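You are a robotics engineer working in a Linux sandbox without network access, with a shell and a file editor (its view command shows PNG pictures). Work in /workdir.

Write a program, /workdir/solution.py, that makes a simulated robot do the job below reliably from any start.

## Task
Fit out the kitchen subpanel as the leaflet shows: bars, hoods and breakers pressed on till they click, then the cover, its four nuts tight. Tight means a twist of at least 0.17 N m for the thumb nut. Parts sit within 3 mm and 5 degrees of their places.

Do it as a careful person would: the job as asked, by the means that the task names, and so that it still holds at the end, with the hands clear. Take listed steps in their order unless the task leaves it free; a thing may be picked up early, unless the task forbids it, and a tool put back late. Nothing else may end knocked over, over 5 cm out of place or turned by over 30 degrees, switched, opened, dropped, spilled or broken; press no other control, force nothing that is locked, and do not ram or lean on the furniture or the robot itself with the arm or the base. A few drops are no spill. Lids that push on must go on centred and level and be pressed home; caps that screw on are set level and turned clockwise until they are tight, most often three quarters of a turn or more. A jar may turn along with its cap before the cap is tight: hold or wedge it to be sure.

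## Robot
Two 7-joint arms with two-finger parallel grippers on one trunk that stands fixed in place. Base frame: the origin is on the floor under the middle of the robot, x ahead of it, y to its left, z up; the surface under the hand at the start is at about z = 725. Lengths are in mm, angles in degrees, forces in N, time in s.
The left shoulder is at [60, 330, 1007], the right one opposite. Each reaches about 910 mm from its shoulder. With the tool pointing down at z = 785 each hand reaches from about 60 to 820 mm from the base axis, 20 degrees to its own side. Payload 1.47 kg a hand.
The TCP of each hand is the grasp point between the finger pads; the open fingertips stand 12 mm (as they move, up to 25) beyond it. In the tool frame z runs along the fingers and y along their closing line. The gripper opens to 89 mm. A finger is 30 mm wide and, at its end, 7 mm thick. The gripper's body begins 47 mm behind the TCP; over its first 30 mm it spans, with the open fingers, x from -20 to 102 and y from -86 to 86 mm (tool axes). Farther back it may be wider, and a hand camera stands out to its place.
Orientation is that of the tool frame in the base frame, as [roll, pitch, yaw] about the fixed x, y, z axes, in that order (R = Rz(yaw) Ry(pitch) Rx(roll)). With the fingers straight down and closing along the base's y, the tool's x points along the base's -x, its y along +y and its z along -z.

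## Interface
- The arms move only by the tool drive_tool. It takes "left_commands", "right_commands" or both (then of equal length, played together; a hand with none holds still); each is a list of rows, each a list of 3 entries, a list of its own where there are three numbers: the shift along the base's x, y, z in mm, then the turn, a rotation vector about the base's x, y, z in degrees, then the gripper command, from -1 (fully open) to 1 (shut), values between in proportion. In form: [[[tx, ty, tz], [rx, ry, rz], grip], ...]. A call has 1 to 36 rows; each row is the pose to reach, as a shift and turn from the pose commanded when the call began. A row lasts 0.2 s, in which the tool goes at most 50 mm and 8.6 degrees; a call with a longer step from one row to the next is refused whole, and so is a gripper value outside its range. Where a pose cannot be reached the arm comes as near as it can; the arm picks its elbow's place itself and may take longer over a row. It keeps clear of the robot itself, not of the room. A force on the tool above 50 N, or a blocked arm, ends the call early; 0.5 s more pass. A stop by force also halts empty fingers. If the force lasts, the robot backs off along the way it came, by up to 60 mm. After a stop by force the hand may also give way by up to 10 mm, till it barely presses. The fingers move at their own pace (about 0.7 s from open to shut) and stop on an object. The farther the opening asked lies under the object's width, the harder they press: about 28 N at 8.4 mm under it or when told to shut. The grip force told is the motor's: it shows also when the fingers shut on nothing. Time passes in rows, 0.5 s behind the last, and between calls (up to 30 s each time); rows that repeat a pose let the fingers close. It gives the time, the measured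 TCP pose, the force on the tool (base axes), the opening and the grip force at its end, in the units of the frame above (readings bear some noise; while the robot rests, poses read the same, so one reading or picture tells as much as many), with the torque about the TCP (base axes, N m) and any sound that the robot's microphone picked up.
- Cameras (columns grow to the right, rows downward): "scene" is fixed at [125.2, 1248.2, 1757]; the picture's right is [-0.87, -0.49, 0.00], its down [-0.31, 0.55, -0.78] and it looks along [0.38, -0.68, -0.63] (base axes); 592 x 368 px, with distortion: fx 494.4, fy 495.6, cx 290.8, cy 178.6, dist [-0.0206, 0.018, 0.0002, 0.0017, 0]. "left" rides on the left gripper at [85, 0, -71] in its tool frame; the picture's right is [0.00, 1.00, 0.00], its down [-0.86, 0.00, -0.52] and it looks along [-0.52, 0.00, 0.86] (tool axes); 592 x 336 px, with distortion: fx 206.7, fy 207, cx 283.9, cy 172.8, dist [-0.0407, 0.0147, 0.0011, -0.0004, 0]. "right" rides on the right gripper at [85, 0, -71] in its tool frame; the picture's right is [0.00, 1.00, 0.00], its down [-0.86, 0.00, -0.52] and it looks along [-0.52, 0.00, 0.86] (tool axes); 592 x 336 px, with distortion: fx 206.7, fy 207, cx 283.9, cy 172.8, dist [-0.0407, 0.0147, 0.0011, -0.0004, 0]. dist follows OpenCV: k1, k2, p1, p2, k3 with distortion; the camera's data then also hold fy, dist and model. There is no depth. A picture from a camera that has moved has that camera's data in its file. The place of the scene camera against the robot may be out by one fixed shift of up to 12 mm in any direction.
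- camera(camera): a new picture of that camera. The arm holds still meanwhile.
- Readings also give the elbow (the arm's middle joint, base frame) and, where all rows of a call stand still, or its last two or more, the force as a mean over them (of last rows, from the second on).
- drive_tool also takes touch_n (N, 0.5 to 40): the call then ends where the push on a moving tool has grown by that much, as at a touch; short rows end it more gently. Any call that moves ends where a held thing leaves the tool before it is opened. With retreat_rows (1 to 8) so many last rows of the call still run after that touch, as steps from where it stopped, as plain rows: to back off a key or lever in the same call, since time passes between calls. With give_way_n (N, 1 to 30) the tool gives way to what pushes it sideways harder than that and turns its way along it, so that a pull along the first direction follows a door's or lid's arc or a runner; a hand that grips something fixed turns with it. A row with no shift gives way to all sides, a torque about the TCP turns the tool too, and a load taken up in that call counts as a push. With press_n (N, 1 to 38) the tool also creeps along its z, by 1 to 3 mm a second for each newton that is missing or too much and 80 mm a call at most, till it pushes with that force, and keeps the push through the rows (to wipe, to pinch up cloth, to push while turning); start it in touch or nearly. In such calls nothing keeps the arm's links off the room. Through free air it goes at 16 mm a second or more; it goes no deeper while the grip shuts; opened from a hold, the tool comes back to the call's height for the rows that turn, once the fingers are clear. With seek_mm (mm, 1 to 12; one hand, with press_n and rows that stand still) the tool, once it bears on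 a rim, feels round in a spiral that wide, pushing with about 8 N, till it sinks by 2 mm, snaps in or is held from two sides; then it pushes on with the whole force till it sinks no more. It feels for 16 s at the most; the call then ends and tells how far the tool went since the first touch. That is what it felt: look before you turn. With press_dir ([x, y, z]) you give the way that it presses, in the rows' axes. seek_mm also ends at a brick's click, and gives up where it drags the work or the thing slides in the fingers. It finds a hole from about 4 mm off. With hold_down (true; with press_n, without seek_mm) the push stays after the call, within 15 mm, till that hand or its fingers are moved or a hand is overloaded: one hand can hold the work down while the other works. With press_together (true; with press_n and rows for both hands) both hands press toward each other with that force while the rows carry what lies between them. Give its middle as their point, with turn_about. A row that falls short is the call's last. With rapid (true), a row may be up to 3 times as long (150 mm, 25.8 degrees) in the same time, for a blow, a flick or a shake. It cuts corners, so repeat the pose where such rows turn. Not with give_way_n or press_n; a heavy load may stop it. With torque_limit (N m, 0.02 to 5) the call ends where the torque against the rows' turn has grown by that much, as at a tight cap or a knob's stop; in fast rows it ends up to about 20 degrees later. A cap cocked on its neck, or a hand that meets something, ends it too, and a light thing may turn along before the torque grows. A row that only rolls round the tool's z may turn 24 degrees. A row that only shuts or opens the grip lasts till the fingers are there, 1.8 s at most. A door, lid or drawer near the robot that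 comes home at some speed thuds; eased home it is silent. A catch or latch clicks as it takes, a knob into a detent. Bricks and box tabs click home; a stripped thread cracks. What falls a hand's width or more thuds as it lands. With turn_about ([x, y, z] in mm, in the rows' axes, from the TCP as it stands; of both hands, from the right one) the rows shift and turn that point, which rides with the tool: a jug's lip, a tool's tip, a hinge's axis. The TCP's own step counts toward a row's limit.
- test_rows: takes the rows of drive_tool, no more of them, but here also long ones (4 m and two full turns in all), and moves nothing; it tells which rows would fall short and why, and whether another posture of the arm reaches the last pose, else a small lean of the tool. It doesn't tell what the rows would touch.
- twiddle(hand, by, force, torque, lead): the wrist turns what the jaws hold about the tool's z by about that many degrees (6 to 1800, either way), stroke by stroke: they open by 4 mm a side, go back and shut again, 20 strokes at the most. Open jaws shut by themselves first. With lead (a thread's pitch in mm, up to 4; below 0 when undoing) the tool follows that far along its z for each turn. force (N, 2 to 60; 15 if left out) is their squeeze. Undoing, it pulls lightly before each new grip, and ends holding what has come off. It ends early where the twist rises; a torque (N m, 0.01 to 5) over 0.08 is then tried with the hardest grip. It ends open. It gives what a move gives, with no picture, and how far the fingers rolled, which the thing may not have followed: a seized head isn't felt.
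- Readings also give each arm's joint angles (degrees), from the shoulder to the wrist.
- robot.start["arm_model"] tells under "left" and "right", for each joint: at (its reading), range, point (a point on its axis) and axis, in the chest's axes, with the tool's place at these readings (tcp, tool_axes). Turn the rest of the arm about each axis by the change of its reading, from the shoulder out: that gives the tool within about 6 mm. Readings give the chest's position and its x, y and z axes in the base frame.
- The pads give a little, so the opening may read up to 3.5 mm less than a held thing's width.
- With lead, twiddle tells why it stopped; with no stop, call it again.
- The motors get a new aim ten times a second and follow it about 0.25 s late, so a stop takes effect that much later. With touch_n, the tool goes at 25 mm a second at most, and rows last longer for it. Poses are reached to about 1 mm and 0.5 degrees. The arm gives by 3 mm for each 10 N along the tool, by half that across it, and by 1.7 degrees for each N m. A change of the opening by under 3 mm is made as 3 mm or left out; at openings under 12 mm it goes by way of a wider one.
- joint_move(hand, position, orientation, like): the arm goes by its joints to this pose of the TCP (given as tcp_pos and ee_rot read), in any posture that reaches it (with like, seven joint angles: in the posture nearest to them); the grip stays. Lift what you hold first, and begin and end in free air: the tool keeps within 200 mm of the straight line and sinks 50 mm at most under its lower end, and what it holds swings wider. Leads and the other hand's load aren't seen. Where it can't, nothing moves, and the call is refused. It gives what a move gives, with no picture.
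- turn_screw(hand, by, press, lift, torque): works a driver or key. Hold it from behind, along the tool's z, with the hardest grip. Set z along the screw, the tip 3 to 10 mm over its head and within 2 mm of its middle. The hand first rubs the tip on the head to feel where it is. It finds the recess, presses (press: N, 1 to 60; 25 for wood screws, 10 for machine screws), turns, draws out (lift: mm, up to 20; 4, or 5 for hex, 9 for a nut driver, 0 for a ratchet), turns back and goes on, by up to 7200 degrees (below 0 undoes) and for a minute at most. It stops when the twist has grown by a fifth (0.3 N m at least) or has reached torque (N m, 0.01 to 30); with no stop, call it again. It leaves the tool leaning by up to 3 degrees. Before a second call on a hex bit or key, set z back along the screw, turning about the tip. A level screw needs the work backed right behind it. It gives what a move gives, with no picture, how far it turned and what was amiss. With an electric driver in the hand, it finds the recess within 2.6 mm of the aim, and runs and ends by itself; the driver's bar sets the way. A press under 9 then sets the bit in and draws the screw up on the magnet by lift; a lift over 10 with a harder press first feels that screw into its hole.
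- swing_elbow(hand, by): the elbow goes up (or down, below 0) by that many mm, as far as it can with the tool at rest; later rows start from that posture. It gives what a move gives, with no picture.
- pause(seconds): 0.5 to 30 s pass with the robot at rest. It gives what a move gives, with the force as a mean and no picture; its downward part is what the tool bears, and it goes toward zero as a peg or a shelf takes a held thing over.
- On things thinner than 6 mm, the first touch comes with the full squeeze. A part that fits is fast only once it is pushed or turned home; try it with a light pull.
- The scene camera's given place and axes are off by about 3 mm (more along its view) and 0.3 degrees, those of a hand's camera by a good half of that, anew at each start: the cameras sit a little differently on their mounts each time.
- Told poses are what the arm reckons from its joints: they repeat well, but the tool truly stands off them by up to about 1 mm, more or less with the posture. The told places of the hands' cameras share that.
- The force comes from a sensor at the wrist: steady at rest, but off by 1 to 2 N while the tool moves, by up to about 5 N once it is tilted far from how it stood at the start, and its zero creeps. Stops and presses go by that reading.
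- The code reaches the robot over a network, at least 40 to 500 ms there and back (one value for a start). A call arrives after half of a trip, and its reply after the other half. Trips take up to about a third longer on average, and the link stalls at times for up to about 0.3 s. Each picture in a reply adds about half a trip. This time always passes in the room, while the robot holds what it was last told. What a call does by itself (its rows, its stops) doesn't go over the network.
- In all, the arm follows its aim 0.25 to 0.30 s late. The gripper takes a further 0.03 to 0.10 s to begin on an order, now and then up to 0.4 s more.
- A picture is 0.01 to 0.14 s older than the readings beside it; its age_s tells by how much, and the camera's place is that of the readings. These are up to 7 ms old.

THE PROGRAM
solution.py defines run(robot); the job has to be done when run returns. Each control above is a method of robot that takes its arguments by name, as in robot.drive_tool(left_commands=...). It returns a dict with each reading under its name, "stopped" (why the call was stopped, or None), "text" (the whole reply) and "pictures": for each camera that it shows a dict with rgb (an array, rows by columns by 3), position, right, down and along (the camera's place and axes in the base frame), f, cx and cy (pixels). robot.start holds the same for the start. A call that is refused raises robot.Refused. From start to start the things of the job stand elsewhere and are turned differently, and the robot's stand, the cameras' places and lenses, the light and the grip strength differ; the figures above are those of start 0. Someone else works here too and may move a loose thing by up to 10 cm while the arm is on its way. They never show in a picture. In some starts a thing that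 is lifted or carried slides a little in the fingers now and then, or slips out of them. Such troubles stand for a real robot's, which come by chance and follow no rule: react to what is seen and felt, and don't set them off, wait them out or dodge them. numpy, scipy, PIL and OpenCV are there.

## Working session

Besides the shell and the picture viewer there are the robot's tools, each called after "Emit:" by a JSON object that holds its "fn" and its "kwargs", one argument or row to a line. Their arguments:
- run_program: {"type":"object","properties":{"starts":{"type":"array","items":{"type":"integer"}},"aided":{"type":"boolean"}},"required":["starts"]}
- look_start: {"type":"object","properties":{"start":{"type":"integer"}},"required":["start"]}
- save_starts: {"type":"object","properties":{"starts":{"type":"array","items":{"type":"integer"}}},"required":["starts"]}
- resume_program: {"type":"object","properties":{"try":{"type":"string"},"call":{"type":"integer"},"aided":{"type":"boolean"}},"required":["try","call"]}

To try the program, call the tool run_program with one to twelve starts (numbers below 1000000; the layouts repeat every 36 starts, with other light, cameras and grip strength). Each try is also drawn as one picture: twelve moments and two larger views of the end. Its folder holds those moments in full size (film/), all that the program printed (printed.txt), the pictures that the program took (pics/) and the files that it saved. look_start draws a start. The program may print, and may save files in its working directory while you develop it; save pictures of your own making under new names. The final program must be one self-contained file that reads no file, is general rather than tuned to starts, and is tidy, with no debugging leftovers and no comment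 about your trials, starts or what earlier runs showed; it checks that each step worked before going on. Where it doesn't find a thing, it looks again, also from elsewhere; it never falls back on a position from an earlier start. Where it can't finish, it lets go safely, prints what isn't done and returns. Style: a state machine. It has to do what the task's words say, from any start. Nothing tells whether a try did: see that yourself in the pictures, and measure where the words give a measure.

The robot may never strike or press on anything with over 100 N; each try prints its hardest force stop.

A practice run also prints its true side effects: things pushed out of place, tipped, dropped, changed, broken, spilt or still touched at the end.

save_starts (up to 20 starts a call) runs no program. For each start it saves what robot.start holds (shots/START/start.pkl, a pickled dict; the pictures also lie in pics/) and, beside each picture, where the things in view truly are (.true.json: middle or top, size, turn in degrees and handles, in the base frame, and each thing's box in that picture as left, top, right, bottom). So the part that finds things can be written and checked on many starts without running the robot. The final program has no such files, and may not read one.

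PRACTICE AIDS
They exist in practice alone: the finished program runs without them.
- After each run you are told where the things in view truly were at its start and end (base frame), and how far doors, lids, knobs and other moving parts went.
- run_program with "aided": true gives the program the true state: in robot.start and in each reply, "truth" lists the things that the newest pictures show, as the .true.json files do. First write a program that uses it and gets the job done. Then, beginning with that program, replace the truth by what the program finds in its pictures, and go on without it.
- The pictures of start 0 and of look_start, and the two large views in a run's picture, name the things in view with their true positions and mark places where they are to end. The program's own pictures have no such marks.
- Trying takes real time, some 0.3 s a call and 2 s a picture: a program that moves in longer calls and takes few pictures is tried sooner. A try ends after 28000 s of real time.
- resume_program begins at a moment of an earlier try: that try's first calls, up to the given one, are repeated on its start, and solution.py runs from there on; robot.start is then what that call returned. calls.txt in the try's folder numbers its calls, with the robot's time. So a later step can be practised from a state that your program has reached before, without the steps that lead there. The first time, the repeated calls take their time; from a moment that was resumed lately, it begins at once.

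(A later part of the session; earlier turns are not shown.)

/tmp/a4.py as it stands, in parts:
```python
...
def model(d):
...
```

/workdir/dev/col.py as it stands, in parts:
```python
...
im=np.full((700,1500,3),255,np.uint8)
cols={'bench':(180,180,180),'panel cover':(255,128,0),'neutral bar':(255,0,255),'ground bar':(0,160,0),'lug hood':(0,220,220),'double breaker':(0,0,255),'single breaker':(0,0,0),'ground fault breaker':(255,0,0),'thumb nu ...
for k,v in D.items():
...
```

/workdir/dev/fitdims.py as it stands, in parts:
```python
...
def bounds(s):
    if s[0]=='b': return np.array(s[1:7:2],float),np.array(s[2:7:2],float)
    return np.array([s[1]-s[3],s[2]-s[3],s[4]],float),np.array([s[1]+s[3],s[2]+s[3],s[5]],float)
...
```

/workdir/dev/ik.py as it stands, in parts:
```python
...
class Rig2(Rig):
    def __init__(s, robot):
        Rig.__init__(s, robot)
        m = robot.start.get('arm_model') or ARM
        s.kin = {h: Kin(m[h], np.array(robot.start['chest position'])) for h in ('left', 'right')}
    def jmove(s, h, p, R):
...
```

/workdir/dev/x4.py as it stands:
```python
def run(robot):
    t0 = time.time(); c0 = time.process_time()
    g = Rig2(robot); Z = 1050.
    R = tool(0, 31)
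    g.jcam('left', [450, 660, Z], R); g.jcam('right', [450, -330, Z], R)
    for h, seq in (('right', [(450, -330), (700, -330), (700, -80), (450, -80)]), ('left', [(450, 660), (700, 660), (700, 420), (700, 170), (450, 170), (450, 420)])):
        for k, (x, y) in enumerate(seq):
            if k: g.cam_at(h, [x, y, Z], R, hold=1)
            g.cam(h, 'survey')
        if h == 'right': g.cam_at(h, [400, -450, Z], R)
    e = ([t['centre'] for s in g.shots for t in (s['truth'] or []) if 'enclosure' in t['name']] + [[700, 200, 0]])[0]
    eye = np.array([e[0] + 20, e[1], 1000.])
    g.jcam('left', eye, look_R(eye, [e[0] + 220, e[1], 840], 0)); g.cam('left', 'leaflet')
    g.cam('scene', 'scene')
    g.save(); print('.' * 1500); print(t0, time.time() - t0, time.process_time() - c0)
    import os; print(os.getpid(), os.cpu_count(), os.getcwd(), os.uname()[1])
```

View /workdir/v/t.png

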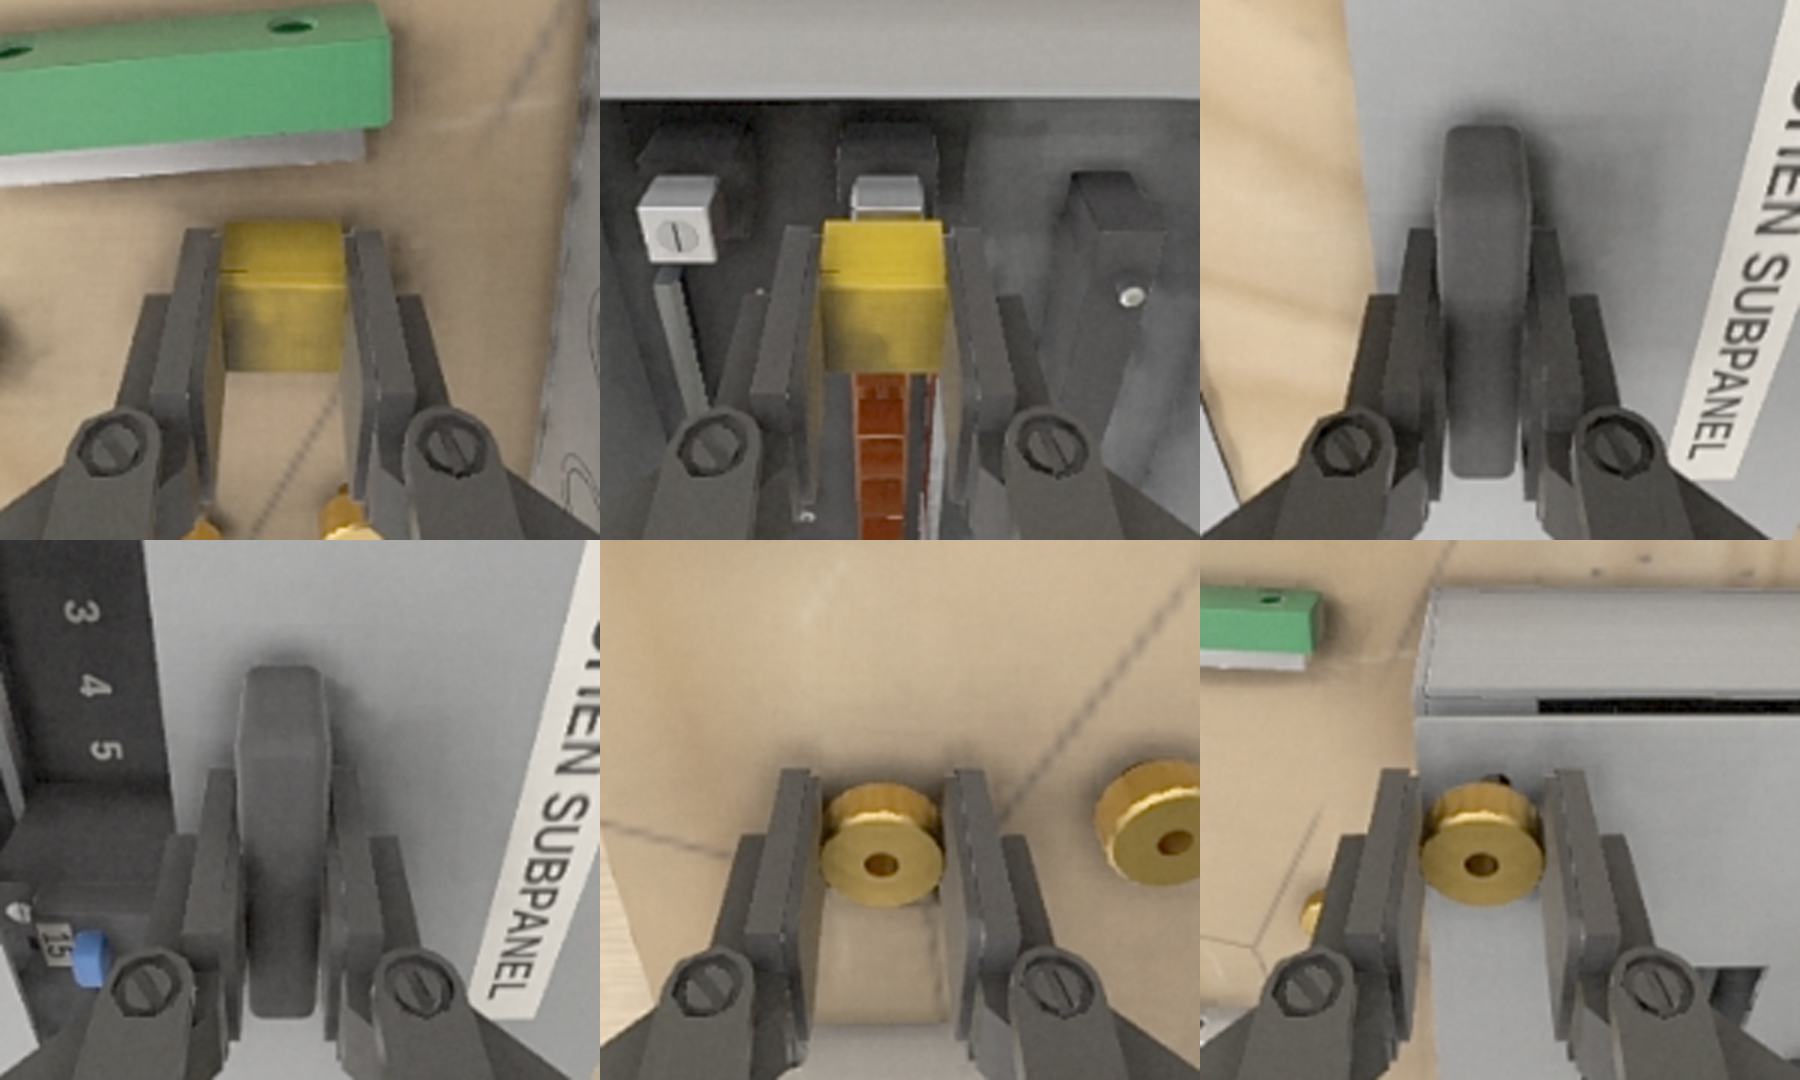

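View /workdir/v/g.png

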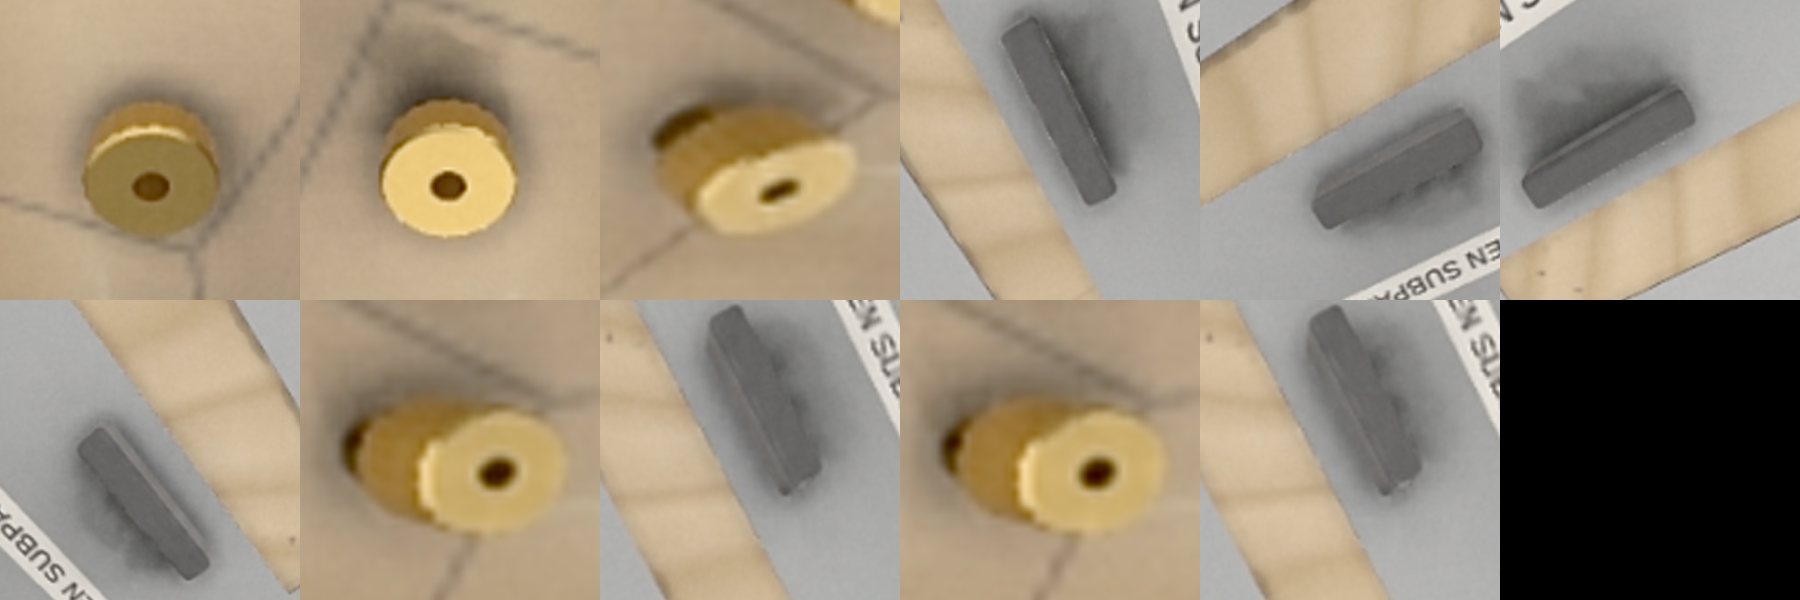

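```bash
mkdir -p /workdir/src; cd /workdir/src; cat > p1.py <<'EOF'
"""Fits out the kitchen subpanel as its leaflet shows.

Both hand cameras survey the bench and every thing is matched with a model of its shape. A state
machine then works through the leaflet: bars, hoods, breakers, cover, nuts. Parts that lie on their
side are righted by passing them from hand to hand, and the enclosure is pulled nearer where a seat
is out of reach. Lengths are in mm, angles in degrees, forces in N; poses are 4 x 4 matrices.
"""
import itertools
from dataclasses import dataclass
from functools import cached_property

import cv2
import numpy as np
from scipy.spatial.transform import Rotation

BENCH = 725.0
WORK_AREA = np.array([[380.0, -520.0], [960.0, 880.0]])
HANDS = ("left", "right")
X, Y, Z = np.eye(3)
inverse = np.linalg.inv
norm = np.linalg.norm


# ---------------------------------------------------------------- geometry

def frame(turn=(0, 0, 0), at=(0, 0, 0)):
    """Poses from rotation vectors and positions; both may be stacks."""
    turn, at = np.broadcast_arrays(np.asarray(turn, float), np.asarray(at, float))
    pose = np.tile(np.eye(4), turn.shape[:-1] + (1, 1))
    matrices = Rotation.from_rotvec(turn.reshape(-1, 3).copy(), degrees=True).as_matrix()
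    pose[..., :3, :3] = matrices.reshape(turn.shape + (3,))
    pose[..., :3, 3] = at
    return pose


def shift(at):
    return frame(at=at)


def spin(angle):
    return frame(np.multiply.outer(angle, Z))


def from_axes(x, z, at):
    pose = shift(at)
    pose[:3, :3] = np.stack([x, np.cross(z, x), z], 1)
    return pose


def apply(pose, points):
    return np.asarray(points, float) @ pose[:3, :3].T + pose[:3, 3]


def turn_of(pose):
    return Rotation.from_matrix(pose[..., :3, :3]).as_rotvec(degrees=True)


def heading(vector):
    return np.degrees(np.arctan2(vector[..., 1], vector[..., 0]))


def wrap(angle):
    return (angle + 180) % 360 - 180


def ramp(value, zero, one):
    return np.clip((value - zero) / (one - zero), 0, 1)


def grid(*ranges):
    return np.stack(np.meshgrid(*ranges, indexing="ij"), -1).reshape(-1, len(ranges)).astype(float)


def steps(reach, step):
    return np.arange(-(reach // step), reach // step + 1) * step


class Boxes:
    """A set of oriented boxes, for collisions and lines of sight."""

    CORNERS = grid((-1, 1), (-1, 1), (-1, 1))

    def __init__(self, poses=(), halves=()):
        self.poses = np.reshape(poses, (-1, 4, 4))
        self.halves = np.reshape(halves, (-1, 3))

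    @classmethod
    def spanning(cls, spans):
        spans = np.array(spans, float)
        return cls(shift(spans.mean(2)), np.ptp(spans, axis=2) / 2)

    def __add__(self, other):
        return Boxes(np.concatenate([self.poses, other.poses]), np.concatenate([self.halves, other.halves]))

    def at(self, pose):
        return Boxes(pose @ self.poses, self.halves)

    def grown(self, margin):
        return Boxes(self.poses, np.maximum(self.halves + margin, 0))

    def corners(self):
        offsets = (self.CORNERS * self.halves[:, None]) @ self.poses[:, :3, :3].swapaxes(1, 2)
        return offsets + self.poses[:, None, :3, 3]

    def lowest(self, poses):
        """Height of the lowest corner for each of the poses."""
        return (poses[..., 2, :3] @ self.corners().reshape(-1, 3).T).min(-1) + poses[..., 2, 3]

    def hide(self, eye, points):
        """Which of the points lie behind a box, seen from the eye."""
        local = inverse(self.poses).astype(np.float32)
        start = local[:, :3, :3] @ points.T.astype(np.float32) + local[:, :3, 3:]
        ray = (local[:, :3, :3] @ eye + local[:, :3, 3]).astype(np.float32)[..., None] - start
        ray[ray == 0] = 1e-6
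        half = self.halves.astype(np.float32)[..., None]
        first, second = (-half - start) / ray, (half - start) / ray
        enter, leave = np.minimum(first, second).max(1), np.maximum(first, second).min(1)
        return ((leave > enter) & (leave > 0) & (enter < 1)).any(0)

    def gap(self, poses, other, enough=25.0):
        """Distance to the other boxes for each of the poses, by separating axes; negative in a collision."""
        poses = np.reshape(poses, (-1, 4, 4))
        result = np.full(len(poses), enough)
        into = inverse(other.poses)
        for box, half in zip(self.poses, self.halves):
            placed = poses @ box
            centres = np.einsum("bij,nj->nbi", into[:, :3], placed[:, :, 3])
            n, b = np.nonzero((np.abs(centres) - other.halves).max(2) < norm(half) + enough)
            axes = (into[b, :3, :3] @ placed[n, :3, :3]).swapaxes(1, 2)
            fixed = np.broadcast_to(np.eye(3), axes.shape)
            lines = np.concatenate([axes, fixed, np.cross(axes[:, :, None], fixed[:, None]).reshape(-1, 9, 3)], 1)
            apart = (np.abs(lines @ centres[n, b, :, None]) - np.abs(lines) @ other.halves[b, :, None])[..., 0]
            apart -= np.abs(lines @ axes.swapaxes(1, 2)) @ half
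            length = norm(lines, axis=2)
            np.minimum.at(result, n, np.where(length > 0.05, apart / (length + 1e-9), -np.inf).max(1))
        return result


def fingertip(opening):
    """How far the fingertips stand beyond the TCP."""
    return np.sqrt(55 ** 2 - (opening / 2 - 9) ** 2) - 30


def gripper(opening, wide=None):
    """The hand's boxes in the tool frame; with `wide`, all that it sweeps as it opens that far."""
    wide = opening if wide is None else wide
    inner, outer, tip, back = opening / 2, wide / 2, fingertip(opening), fingertip(wide)
    spans = [((-26, 26), (-50, 50), (-85, -47)), ((-38, 38), (-51, 51), (-150, -85)),
             ((-57, -38), (-22, 22), (-133, -84)), ((70, 106), (-16, 16), (-97, -59)),
             ((30, 80), (-8, 8), (-128, -82)), ((-50, 50), (-50, 50), (-200, -150)),
             ((-100, 100), (-100, 100), (-300, -205))]
    for side in (1, -1):
        spans += [((-15, 15), (side * inner, side * (outer + 7.5)), (back - 40, tip)),
                  ((-12, 12), (side * (inner + 7), side * (outer + 13)), (back - 40, tip - 11)),
                  ((-18, 18), (side * (inner + 2), side * (outer + 22)), (-50, tip - 37)),
                  ((-12, 12), (side * (inner + 2), side * min(outer + 43, 87)), (-85, tip - 54))]
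    return Boxes.spanning(spans)


EOF
cat > p2.py <<'EOF'
# ---------------------------------------------------------------- the things of the job

COLOURS = ("black", "grey", "dull", "green", "yellow", "brass", "blue", "red", "wood")
UPRIGHT, UPSIDE_DOWN = (0, 0, 0), (180, 0, 0)
X_DOWN, X_UP, Y_UP, Y_DOWN = (0, 90, 0), (0, -90, 0), (90, 0, 0), (-90, 0, 0)


@dataclass
class Solid:
    """A box or an upright cylinder. `edges` tells which of its edges show well: all, upper, top or none."""
    x: tuple
    y: tuple
    z: tuple
    colour: str = None
    edges: str = "all"
    weight: float = 1.0
    round: bool = False

    @property
    def span(self):
        return np.sort(np.array([self.x, self.y, self.z], float))

    @property
    def flat(self):
        return np.ptp(self.z) < 0.5

    def holds(self, points):
        low, high = self.span.T
        inside = ((points > low) & (points < high)).all(1)
        if self.round:
            inside &= norm(points[:, :2] - (low + high)[:2] / 2, axis=1) < (high - low)[0] / 2
        return inside


def about(middle, half):
    return middle - half, middle + half


def peg(x, y, radius, z, colour=None, edges="top", weight=1.0):
    return Solid(about(x, radius), about(y, radius), z, colour, edges, weight, True)


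def cells(low, high, step):
    count = max(1, round((high - low) / step))
    return low + (np.arange(count) + 0.5) * (high - low) / count


class Shape:
    """A model of solids with its origin in the middle of its foot.

    rests: the turns in which it can lie; symmetry: how often it repeats round its z; colour: its main
    colour; pinches: pairs of faces to hold it by, as (axis, span, points to aim the fingertips at).
    """

    DIRECTIONS = np.stack([np.cos(2.39996 * np.arange(120)), np.sin(2.39996 * np.arange(120)), np.zeros(120)], 1)
    DIRECTIONS[:, 2] = np.tan(np.arcsin(cells(-1, 1, 2 / 120)))
    DIRECTIONS /= norm(DIRECTIONS, axis=1)[:, None]

    def __init__(self, name, colour, solids, step, rests=(UPRIGHT,), symmetry=1, pinches=()):
        self.name, self.colour, self.solids, self.step = name, colour, solids, step
        self.symmetry, self.pinches = symmetry, pinches
        bodies = [solid for solid in solids if not solid.flat]
        self.boxes = Boxes.spanning([solid.span for solid in bodies])
        slimming = [np.ptp(solid.x) * 0.11 * solid.round * (X + Y) + 0.15 for solid in bodies]
        self.cores = self.boxes.grown(-np.array(slimming))
        spans = np.array([solid.span for solid in solids if solid.colour])
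        self.bounds = Boxes.spanning([np.stack([spans[..., 0].min(0), spans[..., 1].max(0)], 1)])
        self.middle = self.bounds.poses[0, :3, 3]
        self.radius = norm(self.bounds.halves)
        self.rests = frame(rests) @ shift(-self.middle)
        self.rests[:, 2, 3] += BENCH - self.bounds.lowest(self.rests)
        self.turns = spin(np.arange(symmetry) * 360 / symmetry)

    def holds(self, points):
        return np.any([solid.holds(points) for solid in self.solids], 0)

    @cached_property
    def skin(self):
        """Samples of the surface: points, normals, colours, and their area as seen from each direction."""
        rows = []
        for solid in filter(lambda solid: solid.colour, self.solids):
            span = solid.span
            size = np.ptp(span, axis=1)
            step = min(self.step, np.sort(size)[1] / 2) if solid.weight > 1 else self.step
            tail = solid.weight, COLOURS.index(solid.colour)
            for axis, side in itertools.product(range(3), (0, 1)):
                if (solid.flat and (axis, side) != (2, 1)) or (solid.round and axis < 2):
                    continue
                points = grid(*[span[k, side:side + 1] if k == axis else cells(*span[k], step) for k in range(3)])
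                normal, area = np.eye(3)[axis] * (2 * side - 1), size.prod() / size[axis] / len(points)
                rows += [(*point, *normal, area, *tail) for point in points[solid.holds(points - 0.01 * normal)]]
            if solid.round and not solid.flat:
                wall = grid(cells(0, 2 * np.pi, 2 * step / size[0]), cells(*span[2], step))
                for angle, z in wall:
                    normal = np.array([np.cos(angle), np.sin(angle), 0])
                    point = span.mean(1) * (X + Y) + normal * size[0] / 2 + z * Z
                    rows.append((*point, *normal, np.pi * size[0] * size[2] / len(wall), *tail))
        rows = np.array(rows, np.float32)
        rows = rows[~self.holds(rows[:, :3] + 0.05 * rows[:, 3:6])]
        points, normals = rows[:, :3], rows[:, 3:6]
        visible = np.array([~self.cores.hide(1e4 * direction, points) | (normals @ direction < 0.15)
                            for direction in self.DIRECTIONS])
        return points, normals, rows[:, 8], visible * rows[:, 6] * rows[:, 7]

    @cached_property
    def edges(self):
        """Samples of the edges: points and directions."""
        points, directions, step = [], [], self.step / 2
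        for solid in filter(lambda solid: solid.edges != "none", self.solids):
            span = solid.span
            if solid.round:
                radius = np.ptp(solid.x) / 2
                angle = cells(0, 2 * np.pi, min(0.5, step / radius))
                out = np.stack([np.cos(angle), np.sin(angle), 0 * angle], 1)
                for z in span[2] if solid.edges == "all" else span[2, 1:]:
                    points.append(span.mean(1) * (X + Y) + radius * out + z * Z)
                    directions.append(np.cross(Z, out))
                continue
            for axis, ends in itertools.product(range(3), itertools.product((0, 1), (0, 1))):
                across = [k for k in range(3) if k != axis]
                top = axis < 2 and ends[1]
                wanted = top or solid.edges == "all" or (solid.edges == "upper" and axis == 2)
                if not wanted or (solid.flat and not top) or np.ptp(span[axis]) < 4:
                    continue
                line = np.tile(cells(span[axis, 0] + 0.7, span[axis, 1] - 0.7, step)[:, None], 3)
                line[:, across] = span[across, ends]
                probes = Boxes.CORNERS[::2, :2] @ np.eye(3)[across] * 0.3
                line = line[solid.flat | (sum(self.holds(line + probe) for probe in probes) % 2 == 1)]
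                points.append(line)
                directions.append(np.tile(np.eye(3)[axis], (len(line), 1)))
        return np.concatenate(points), np.concatenate(directions)


def breaker(name, colour, width, controls):
    side = about(0, width / 2)
    solids = [Solid(side, (-38, 38), (0, 46), colour), Solid(side, (-22, 22), (46, 58), colour), *controls]
    pinches = [(1, (-38, 38), [(0, 0, 22)]), (0, side, [(0, 0, 30)]), (2, (0, 46), [(0, -31, 0), (0, 31, 0)])]
    return Shape(name, colour, solids, 6, (UPRIGHT, X_UP, X_DOWN, Y_UP, Y_DOWN), 1, pinches)


def bar(name, colour, length):
    half = length / 2
    solids = [Solid((-half, half), (-9, 9), (0, 14), colour), Solid((4 - half, half - 4), (-5, 5), (14, 21), "dull"),
              Solid((6 - half, half - 6), (-4, 4), (21, 22), None, "none")]
    along = [(x, 0, 7) for x in (0, 12 - half, half - 12)]
    pinches = [(1, (-9, 9), along), (2, (0, 22), along)] + [(0, (-half, half), along[:1])] * (length < 80)
    return Shape(name, colour, solids, 4, (UPRIGHT, Y_UP, UPSIDE_DOWN), 2, pinches)


def enclosure():
    solids = [Solid((-157.3, 157.3), (-102.3, 102.3), (0, 3), "dull", "none"),
              Solid((-130, 128), (-80, 10), (3, 15.5), "black", "none"),
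              Solid((-100, 125), (-23, -3), (15.5, 17), "red", "none", 3)]
    for side in (1, -1):
        solids += [Solid((-160, 160), (side * 102.3, side * 105), (0, 65), "dull", "upper"),
                   Solid((side * 157.3, side * 160), (-102.3, 102.3), (0, 65), "dull", "upper")]
    for x, y in STUDS:
        a, b = np.sign([x, y])
        solids += [Solid((a * 130, a * 157.3), (b * 74.5, b * 102.3), (62, 65), "grey", "top"), peg(x, y, 3, (65, 77.5))]
    for x, y in LUGS:
        solids += [Solid(about(x, 11), about(y, 11), (3, 35.5), "black", "none"),
                   Solid(about(x, 8), about(y, 8), (35.5, 50.5), "grey", "top")]
    for x, half, pins in POSTS:
        solids += [Solid(about(x, half), about(53, 9), (3, 34), "black", "top"),
                   peg(x - pins, 53, 3, (34, 43)), peg(x + pins, 53, 3, (34, 43))]
    solids += [Solid((-77.9, 125.3), about(y, 2.4), (3, 26), "dull", "top") for y in (7.7, -77.7)]
    solids += [Solid(about(slot(k), 0.8), about(-12.5, 8), (17, 31), "red", "top") for k in range(1, 9)]
    return Shape("enclosure", "black", solids, 12)


def cover():
    solids = [Solid((-160, 160), y, (0, 2), "grey", "top") for y in ((-105, -58.5), (-11.4, 105))]
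    solids += [Solid(x, (-58.5, -11.4), (0, 2), "grey", "top") for x in ((-160, -79.6), (126.8, 160))]
    solids += [Solid((-35, 35), (7.5, 21.5), (2, 28), "black", "none", 2), Solid((-75, 75), (60, 80), (2, 2.2))]
    solids += [peg(x, y, 3.6, (2, 2.1)) for x, y in STUDS]
    pinches = [(1, (7.5, 21.5), [(0, 0, 12)]), (0, (-35, 35), [(0, 14.5, 12)])]
    return Shape("cover", "grey", solids, 12, pinches=pinches)


def slot(number):
    return -65.0 + 25.4 * (number - 1)


STUDS = [(-143, -88), (143, 88), (143, -88), (-143, 88)]
LUGS = [(-116, -11), (-116, -59)]
POSTS = [(-55, 50, 35), (65, 36, 22)]
LABEL = Solid((-9, 9), (-20, -11), (58, 58.2), "grey", "top", 2)
ENCLOSURE, COVER = enclosure(), cover()
LEAFLET = Shape("leaflet", "grey", [Solid((-220, 220), (0, 3), (0, 298), "grey"),
                                    Solid((-220, 220), (3, 150), (0, 298), None, "none")], 16, [(-28, 0, 0)])
NEUTRAL_BAR, GROUND_BAR = bar("neutral bar", "grey", 100), bar("ground bar", "green", 72)
SINGLE = breaker("single breaker", "black", 24.7, [Solid((-6, 6), (-9, -1), (58, 67), "blue", "all", 4), LABEL])
DOUBLE = breaker("double breaker", "black", 50.1, [Solid((-19, 19), (-9, -1), (58, 67), "red", "all", 4), LABEL])
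GROUND_FAULT = breaker("ground fault breaker", "grey", 24.7, [
    Solid((-6, 6), (-9, -1), (58, 67), "black", "all", 4), Solid((-6.5, 6.5), (8, 17), (58, 60.5), "yellow", "top", 4)])
HOOD = Shape("hood", "yellow", [Solid((-11.5, 11.5), (-11.5, 11.5), (0, 19), "yellow")], 4, (UPRIGHT, Y_UP), 4,
             [(0, (-11.5, 11.5), [(0, 0, 9.5)]), (1, (-11.5, 11.5), [(0, 0, 9.5)]), (2, (0, 19), [(0, 0, 9.5)])])
NUT = Shape("nut", "brass", [peg(0, 0, 12, (6, 16), "brass", "all"), peg(0, 0, 7, (0, 6), "brass", "none"),
                             peg(0, 0, 3.2, (16, 16.1))], 3, (UPRIGHT, Y_UP), 24, [(0, (-12, 12), [(0, 0, 11)])])

# The leaflet's steps: each part with the place of its foot in the enclosure.
STEPS = [
    [(NEUTRAL_BAR, (POSTS[0][0], 53, 34)), (GROUND_BAR, (POSTS[1][0], 53, 34))],
    [(HOOD, (x, y, 35.5)) for x, y in LUGS],
    [(DOUBLE, (slot(1.5), -35, 16))],
    [(GROUND_FAULT, (slot(k), -35, 16)) for k in (3, 6)],
    [(SINGLE, (slot(k), -35, 16)) for k in (4, 5, 7, 8)],
    [(COVER, (0, 0, 65))],
    [(NUT, (x, y, 67)) for x, y in STUDS],
]


@dataclass(eq=False)
class Thing:
    """A thing of the job: its pose while that is known, and its seat once it is fitted."""
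    shape: Shape
    pose: np.ndarray = None
    seat: np.ndarray = None

    @property
    def middle(self):
        return apply(self.pose, self.shape.middle)


def boxes_of(things, kind="boxes"):
    return sum((getattr(thing.shape, kind).at(thing.pose) for thing in things if thing.pose is not None), Boxes())


EOF
cat > p3.py <<'EOF'
# ---------------------------------------------------------------- seeing

def sample(image, pixels):
    pixels = np.ascontiguousarray(pixels, np.float32)
    return cv2.remap(image, pixels, None, cv2.INTER_LINEAR)


class View:
    """One picture, freed of distortion. `wood` is the bench's warmth of colour in this camera, if known."""

    def __init__(self, picture, offset, hands, wood=None):
        lens = np.array([[picture["f"], 0, picture["cx"]], [0, picture["fy"], picture["cy"]], [0, 0, 1]])
        axes = Rotation.from_matrix(np.array([picture["right"], picture["down"], picture["along"]]).T).as_matrix()
        self.size = picture["rgb"].shape[1::-1]
        maps = cv2.initUndistortRectifyMap(lens, np.array(picture["dist"]), None, lens, self.size, cv2.CV_32FC1)
        rgb = cv2.remap(picture["rgb"].astype(np.float32), *maps, cv2.INTER_CUBIC, borderMode=cv2.BORDER_REPLICATE)
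        self.rgb = cv2.GaussianBlur(np.maximum(rgb, 0), (0, 0), 0.7)
        self.eye = np.array(picture["position"]) + offset
        self.matrix = lens @ np.c_[axes.T, -axes.T @ self.eye]
        self.hands, self.wood = hands, wood

    def project(self, points):
        """Pixels of the points; those behind the camera land outside the picture."""
        homogeneous = points @ self.matrix[:, :3].T + self.matrix[:, 3]
        depth = homogeneous[..., 2:]
        return np.where(depth > 5, homogeneous[..., :2] / np.maximum(depth, 5), -1e3)

    def shows(self, points, border=6):
        pixels = self.project(points)
        return ((pixels > border) & (pixels < np.subtract(self.size, border))).all(-1)

    def free_of(self, boxes):
        """A mask of the pixels that neither these boxes nor the hands cover."""
        mask = np.ones(self.size[::-1], np.float32)
        for corners in (boxes.grown(1) + self.hands).corners():
            points = np.linspace(corners[:, None], corners[None], 5).reshape(-1, 3)
            points = points[points @ self.matrix[2, :3] + self.matrix[2, 3] > 20]
            if len(points) > 2:
                cv2.fillConvexPoly(mask, cv2.convexHull(self.project(points).round().astype(np.int32)), 0)
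        return mask

    @cached_property
    def bench(self):
        """The colour of the bench, which sets the white balance and the exposure."""
        points = grid(np.arange(430, 950, 6), np.arange(-380, 720, 6), [BENCH])
        rgb = sample(self.rgb, self.project(points[self.shows(points)])[None, :30000])[0] + 5
        warmth = np.log(rgb[:, 0] / rgb[:, 2])
        wood = np.percentile(warmth, 80) if self.wood is None else self.wood
        return np.median(rgb[np.argsort(np.abs(warmth - wood))[:max(50, (np.abs(warmth - wood) < 0.12).sum())]], 0) - 5

    @cached_property
    def colours(self):
        """For each of COLOURS, how well each pixel fits it, from -1 to 1."""
        red, light, blue = np.log(self.rgb / self.bench + 0.04).transpose(2, 0, 1)
        red, blue = red - light, blue - light
        cool, tinted = blue - red, ramp(red, -0.3, -0.45)
        dull = ramp(cool, 0.12, 0.32) * (1 - tinted)
        gold = ramp(blue, -0.12, -0.28) * ramp(red, -0.22, -0.1) * ramp(red, 0.45, 0.3)
        vivid = ramp(blue - 0.3 * light, -0.45, -0.7)
        fits = dict(black=ramp(light, -0.3, -0.55) * ramp(cool, 0.0, 0.2) * (1 - tinted),
                    grey=dull * ramp(light, -0.8, -0.45), dull=dull,
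                    green=ramp(red, -0.22, -0.4) * ramp(blue, 0.35, 0.2) * ramp(blue, -0.55, -0.4),
                    yellow=gold * (0.55 + 0.45 * vivid), brass=gold * (1 - 0.45 * vivid),
                    blue=ramp(cool, 0.55, 0.8) * ramp(blue, 0.3, 0.45), red=ramp(red, 0.1, 0.35) * ramp(light, -0.1, -0.35),
                    wood=ramp(np.abs(cool + 0.02), 0.25, 0.15))
        return 2 * np.stack([fits[colour] for colour in COLOURS]).astype(np.float32) - 1

    @cached_property
    def slopes(self):
        """The structure tensor of the picture, on a scale that evens out dark and light."""
        image = 14 * np.sqrt(self.rgb + 12)
        dx, dy = (cv2.Sobel(image, cv2.CV_32F, *order) / 8 for order in ((1, 0), (0, 1)))
        return np.stack([(dx * dx).sum(2), 2 * (dx * dy).sum(2), (dy * dy).sum(2)], -1)

    def contrast(self, pixels, normals):
        """Strength of the picture's edges across the normals, at pixels[..., n, :]."""
        tensor = sample(self.slopes, pixels)
        x, y = normals.T.astype(np.float32)
        return np.sqrt(np.maximum(tensor[..., 0] * x * x + tensor[..., 1] * x * y + tensor[..., 2] * y * y, 0))


def varied(pose, pivot, axes, moves):
    """The pose after each of the moves: a shift along the axes and a turn about them through the pivot."""
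    return frame(moves[..., 3:] @ axes.T, pivot + moves[..., :3] @ axes.T) @ shift(-pivot) @ pose


def level_moves(reach, step, angles):
    return grid(steps(reach, step), steps(reach, step), [0], [0], [0], angles)


class Matcher:
    """Finds poses in which a shape covers pixels of its own colours, leaving out what other things cover."""

    def __init__(self, views, others):
        self.views, self.others, self.maps = views, others, {}

    def evidence(self, view):
        if view not in self.maps:
            free = view.free_of(self.others)
            free[[0, -1]] = free[:, [0, -1]] = 0
            self.maps[view] = np.stack(np.broadcast_arrays(view.colours * free, free), -1)
        return self.maps[view]

    def best_views(self, point, most=4):
        views = [view for view in self.views if view.shows(point, -20) and not view.hands.hide(view.eye, point[None])[0]]
        return sorted(views, key=lambda view: norm(view.eye - point))[:most] or self.views[-1:]

    def score(self, shape, poses, views):
        """For each pose: the area that fits less the area that doesn't, the area seen, and the whole area."""
        points, normals, colours, areas = shape.skin
        total = np.zeros((3, len(poses)))
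        points4 = np.c_[points, np.ones(len(points), np.float32)].T
        for view in views:
            width, height = view.size
            eyes = np.einsum("nji,nj->ni", poses[:, :3, :3], view.eye - poses[:, :3, 3]).astype(np.float32)
            facing = np.maximum(eyes @ normals.T - (normals * points).sum(1), 0)
            facing /= np.sqrt((eyes ** 2).sum(1)[:, None] - 2 * eyes @ points.T + (points ** 2).sum(1))
            weights = facing * areas[((eyes - shape.middle) @ Shape.DIRECTIONS.T).argmax(1)]
            u, v, depth = ((view.matrix @ poses).astype(np.float32) @ points4).swapaxes(0, 1)
            depth = np.maximum(depth, 5)
            found = cv2.remap(self.evidence(view).reshape(-1, width, 2), np.clip(u / depth, 0, width),
                              np.clip(v / depth, 0, height - 1) + colours * height, cv2.INTER_LINEAR)
            total += (weights * found[..., 0]).sum(1), (weights * found[..., 1]).sum(1), weights.sum(1)
        return total / len(views)

    def climb(self, shape, pose, views, step):
        for _ in range(12):
            moves = level_moves(step, step, steps(1, 1) * np.degrees(step / max(shape.radius, 25)))
            poses = varied(pose, apply(pose, shape.middle), np.eye(3), moves)
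            best = self.score(shape, poses, views)[0].argmax()
            pose, step = poses[best], step if moves[best].any() else step / 2
            if step < 0.7:
                break
        return pose

    def search(self, shape, spot):
        """The best pose near a spot for each way of lying, best first, as (pose, gain, share that fits)."""
        views = self.best_views(np.append(spot[:2], BENCH + 15))
        step, found = max(shape.radius / 9, 3), []
        for number, rest in enumerate(shape.rests):
            angles = np.arange(0, 360 / (1 if number else shape.symmetry), 15)
            poses = frame(np.multiply.outer(angles, Z), np.append(spot[:2], 0)) @ rest
            poses = (shift(level_moves(step, step, [0])[:, None, :3]) @ poses).reshape(-1, 4, 4)
            gains = self.score(shape, poses, views)[0]
            first = poses[gains.argmax()]
            unlike = norm(turn_of(poses @ inverse(first)), axis=1) > 100
            for pose in [first] + ([poses[unlike][gains[unlike].argmax()]] if unlike.any() else []):
                pose = self.climb(shape, pose, views, step)
                gain, seen, whole = self.score(shape, pose[None], views)[:, 0]
                found.append((pose, gain, gain / max(seen, 0.4 * whole)))
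        return sorted(found, key=lambda entry: -entry[1])

    def spots(self, shape, count):
        """Places on the bench where the shape's main colour gathers."""
        cell = 3.0
        xs, ys = (np.arange(low, high, cell) for low, high in WORK_AREA.T)
        points = grid(xs, ys, [BENCH + min(2 * shape.bounds.halves.min(), 25)]).reshape(len(xs), len(ys), 3)
        total = 0
        for view in self.views:
            steepness = ramp(norm(points - view.eye, axis=2) / (view.eye[2] - BENCH), 2.4, 1.2)
            total += sample(self.evidence(view)[COLOURS.index(shape.colour)], view.project(points)) * steepness[..., None]
        fits = cv2.GaussianBlur(total[..., 0] / (total[..., 1] + 0.2), (0, 0), np.median(shape.bounds.halves) / 2 / cell)
        spots = []
        while len(spots) < count and fits.max() > -0.4:
            spots.append(points.reshape(-1, 3)[fits.argmax()])
            fits[norm(points - spots[-1], axis=2) < max(shape.radius * 0.8, 20)] = -1
        return spots


def align(model, pose, views, blockers, spread, axes=np.eye(3), tries=None):
    """Lays a model's edges on those in the views; gives the pose and the share of edges that were met.

    spread: how far the pose may be off, along and about the axes; tries: moves to compare first.
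    """
    pivot, move, start, share = apply(pose, model.middle), np.zeros(6), pose, 0.0

    def visible(pose):
        points, directions = model.edges
        points, directions = apply(pose, points), directions @ pose[:3, :3].T
        for view in views:
            along = view.project(points + directions) - view.project(points)
            index = np.flatnonzero(view.shows(points) & (norm(along, axis=1) > 0.25))
            index = index[~(blockers + view.hands + model.cores.at(pose)).hide(view.eye, points[index])]
            if len(index):
                yield view, index, along[index, ::-1] * (1, -1) / norm(along[index], axis=1)[:, None]

    if tries is not None:
        poses, merit = varied(pose, pivot, axes, tries), np.zeros(len(tries))
        for view, index, normals in visible(pose):
            points = model.edges[0][index] @ poses[:, :3, :3].swapaxes(1, 2) + poses[:, None, :3, 3]
            contrast = view.contrast(view.project(points), normals)
            merit += (contrast / (contrast + 5)).sum(1)
        move = tries[merit.argmax()].copy()
        start = poses[merit.argmax()]
    for reach in (3, 2, 1.5, 1.5):
        rows, offsets = [], np.arange(-reach - 0.5, reach + 0.6, 0.5)
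        for view, index, normals in visible(start):
            points = apply(start, model.edges[0][index])
            pixels = view.project(points)
            along = normals[:, ::-1] * (1, -1)
            profile = sum(view.contrast(pixels + k * along + offsets[:, None, None] * normals, normals) for k in (-1, 0, 1)) / 3
            before, middle, after = profile[:-2], profile[1:-1], profile[2:]
            merit = ((middle >= before) & (middle > after)) * np.sqrt(middle) * np.exp(-(offsets[1:-1, None] / reach) ** 2)
            peak = merit.argmax(0), np.arange(len(index))
            bend = np.minimum(before[peak] - 2 * middle[peak] + after[peak], -1e-6)
            error = offsets[1:-1][peak[0]] + np.clip((before[peak] - after[peak]) / bend, -1, 1) / 4
            pull = np.stack([((view.project(points + axis / 10) - pixels) * normals).sum(1) * 10 for axis in np.eye(3)], 1)
            jacobian = np.c_[pull @ axes, np.radians(np.cross(points - apply(start, model.middle), pull) @ axes)]
            rows.append(np.c_[jacobian, error, ramp(middle[peak], 1.5, 8) * (merit[peak] > 0)])
        if not rows:
            return pose, 0.0
        rows, change, prior = np.concatenate(rows), np.zeros(6), 1 / np.square(spread)
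        jacobian, error, trust = rows[:, :6], rows[:, 6], rows[:, 7]
        for _ in range(4):
            weights = trust / (1 + ((jacobian @ change - error) / (reach / 4)) ** 2) / 1.5
            change = np.linalg.solve(jacobian.T @ (jacobian * weights[:, None]) + np.diag(prior),
                                     jacobian.T @ (weights * error) - prior * move)
        move = move + change
        start = varied(pose, pivot, axes, move)
        share = np.mean((np.abs(jacobian @ change - error) < 0.7) * ramp(trust, 0, 0.3))
    return start, share


def detect(missing, known, views):
    """Gives a pose to those of the missing things that the views show beside the known ones."""
    for large in (True, False):
        for _ in range(5):
            wanted = [thing for thing in missing if thing.pose is None and (thing.shape.radius > 100) == large]
            matcher, candidates = Matcher(views, boxes_of(known + missing)), []
            for shape in dict.fromkeys(thing.shape for thing in wanted):
                alike = sum(thing.shape.colour == shape.colour for thing in wanted)
                candidates += [(shape, *matcher.search(shape, spot)[0]) for spot in matcher.spots(shape, alike + 2)]
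            taken, waiting = [], set()
            for shape, pose, gain, share in sorted(candidates, key=lambda entry: -entry[2] * entry[3]):
                open_ones = [thing for thing in wanted if thing.shape is shape and thing.pose is None]
                if share < 0.35 or gain <= 0 or not open_ones or shape in waiting:
                    continue
                gap = shape.boxes.gap(pose, boxes_of(taken))[0]
                if gap > 8 and shape.boxes.gap(pose, boxes_of(known + missing))[0] > -8:
                    open_ones[0].pose = pose
                    taken.append(open_ones[0])
                elif gap > -12:
                    waiting.add(shape)
            if not taken:
                break


EOF
cd /workdir; cat > dev/tdet.py <<'EOF'
import sys,pickle,time,json
exec(open('/workdir/src/p1.py').read()+open('/workdir/src/p2.py').read()+open('/workdir/src/p3.py').read())
np.set_printoptions(precision=1,suppress=True,linewidth=170)
def toolpose(r,h):
    T=shift(r[h+'_tcp_pos']); T[:3,:3]=Rotation.from_euler('xyz',r[h+'_ee_rot'],degrees=True).as_matrix(); return T
def mkview(p,wood=None,off=np.zeros(3)):
    r=p['read']; H=sum((gripper(r[h+'_opening']).at(toolpose(r,h)) for h in HANDS),Boxes())
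    own=toolpose(r,p['cam']); eye=np.array(p['position'])
    keep=(np.abs((inverse(H.poses)@np.append(eye,1))[:,:3])-H.halves).max(1)>12
    return View(p,own[:3,:3]@off,Boxes(H.poses[keep],H.halves[keep]),wood)
def draw(view,things,Zm=2):
    im=cv2.resize((255*(np.clip(view.rgb,0,255)[...,::-1]/255)**.7).astype(np.uint8),None,fx=Zm,fy=Zm,interpolation=cv2.INTER_CUBIC)
    B=boxes_of(things,'cores')+view.hands
    for t in things:
        if t.pose is None: continue
        P=apply(t.pose,t.shape.edges[0]); P=P[view.shows(P)]
        if not len(P): continue
        P=P[~B.hide(view.eye,P)]
        for q in view.project(P): cv2.circle(im,tuple(np.round((q*Zm+(Zm-1)/2)*16).astype(int)),10,(0,255,0),-1,cv2.LINE_AA,4)
    return im
NAMES={'subpanel enclosure':ENCLOSURE,'panel cover':COVER,'neutral bar':NEUTRAL_BAR,'ground bar':GROUND_BAR,'lug hood':HOOD,'double breaker':DOUBLE,'ground fault breaker':GROUND_FAULT,'single breaker':SINGLE,'thumb nut':NUT}
if __name__=='__main__':
  for s in map(int,sys.argv[1:]):
    S=pickle.load(open(f'/workdir/runs/010_start{s}/shots.pkl','rb'))[:10]
    t0=time.time(); V=[mkview(p) for p in S]
    things=[Thing(ENCLOSURE),Thing(LEAFLET)]+[Thing(sh) for st in STEPS for sh,_ in st]
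    detect(things,[],V); t1=time.time()
    th=list({(t['name'],tuple(t['centre'])):t for p in S for t in p['truth']}.values()); out=[]
    for t in things:
        if t.pose is None: out.append('MISSING '+t.shape.name); continue
        m=Matcher(V,boxes_of([o for o in things if o is not t])); vs=m.best_views(t.middle)
        g,seen,whole=m.score(t.shape,t.pose[None],vs)[:,0]
        t.pose,sh=align(t.shape,t.pose,vs,boxes_of([o for o in things if o is not t],'cores'),[5,5,1,.5,.5,5])
        c=[x for x in th if NAMES.get(x['name']) is t.shape]
        if not c: out.append(f'{t.shape.name} {t.middle} {g/seen:.2f} {sh:.2f}'); continue
        x=min(c,key=lambda x:norm(x['centre']-t.middle)); e=t.middle-x['centre']
        out.append(f"{t.shape.name[:8]} {norm(e):.0f}{'!!!' if norm(e)>5 else ''}/{g/seen:.2f}/{sh:.2f}")
    print(s,f'{t1-t0:.1f}s',' | '.join(out))
    pickle.dump([(t.shape.name,t.pose) for t in things],open(f'/tmp/det{s}.pkl','wb'))
    cv2.imwrite(f'/workdir/v/det{s}.png',np.vstack([np.hstack([draw(V[k],things)[:,:] for k in row]) for row in ((6,2),(8,3))]))
EOF
python3 dev/tdet.py 0 4
```

```text
0 5.4s enclosur 8!!!/0.92/0.55 | leaflet [932.2 187.1 857.3] nan 0.00 | neutral  4/0.89/0.34 | MISSING ground bar | hood 2/0.82/0.78 | hood 2/0.81/0.47 | double b 3/0.87/0.72 | ground f 996!!!/0.95/0.10 | ground f 2/0.80/0.58 | single b 2/0.88/0.71 | single b 2/0.86/0.72 | single b 3/0.89/0.75 | single b 2/0.86/0.65 | cover 3/0.98/0.91 | nut 2/0.82/0.62 | nut 288!!!/0.79/0.54 | nut 3/0.72/0.66 | nut 3/0.72/0.58
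4 6.7s enclosur 9!!!/0.92/0.58 | leaflet [909.2 944.4 857.3] nan 0.00 | neutral  426!!!/0.95/0.11 | ground b 2/0.80/0.75 | hood 1/0.80/0.69 | hood 2/0.82/0.77 | double b 2/0.89/0.80 | ground f 307!!!/0.93/0.15 | ground f 472!!!/0.93/0.20 | single b 1/0.94/0.68 | single b 2/0.93/0.74 | single b 0/0.95/0.74 | single b 2/0.90/0.78 | cover 3/0.94/0.90 | nut 59!!!/0.75/0.52 | nut 2/0.75/0.61 | nut 2/0.77/0.55 | nut 3/0.73/0.65/workdir/dev/tdet.py:35: RuntimeWarning: invalid value encountered in scalar divide
  if not c: out.append(f'{t.shape.name} {t.middle} {g/seen:.2f} {sh:.2f}'); continue
```

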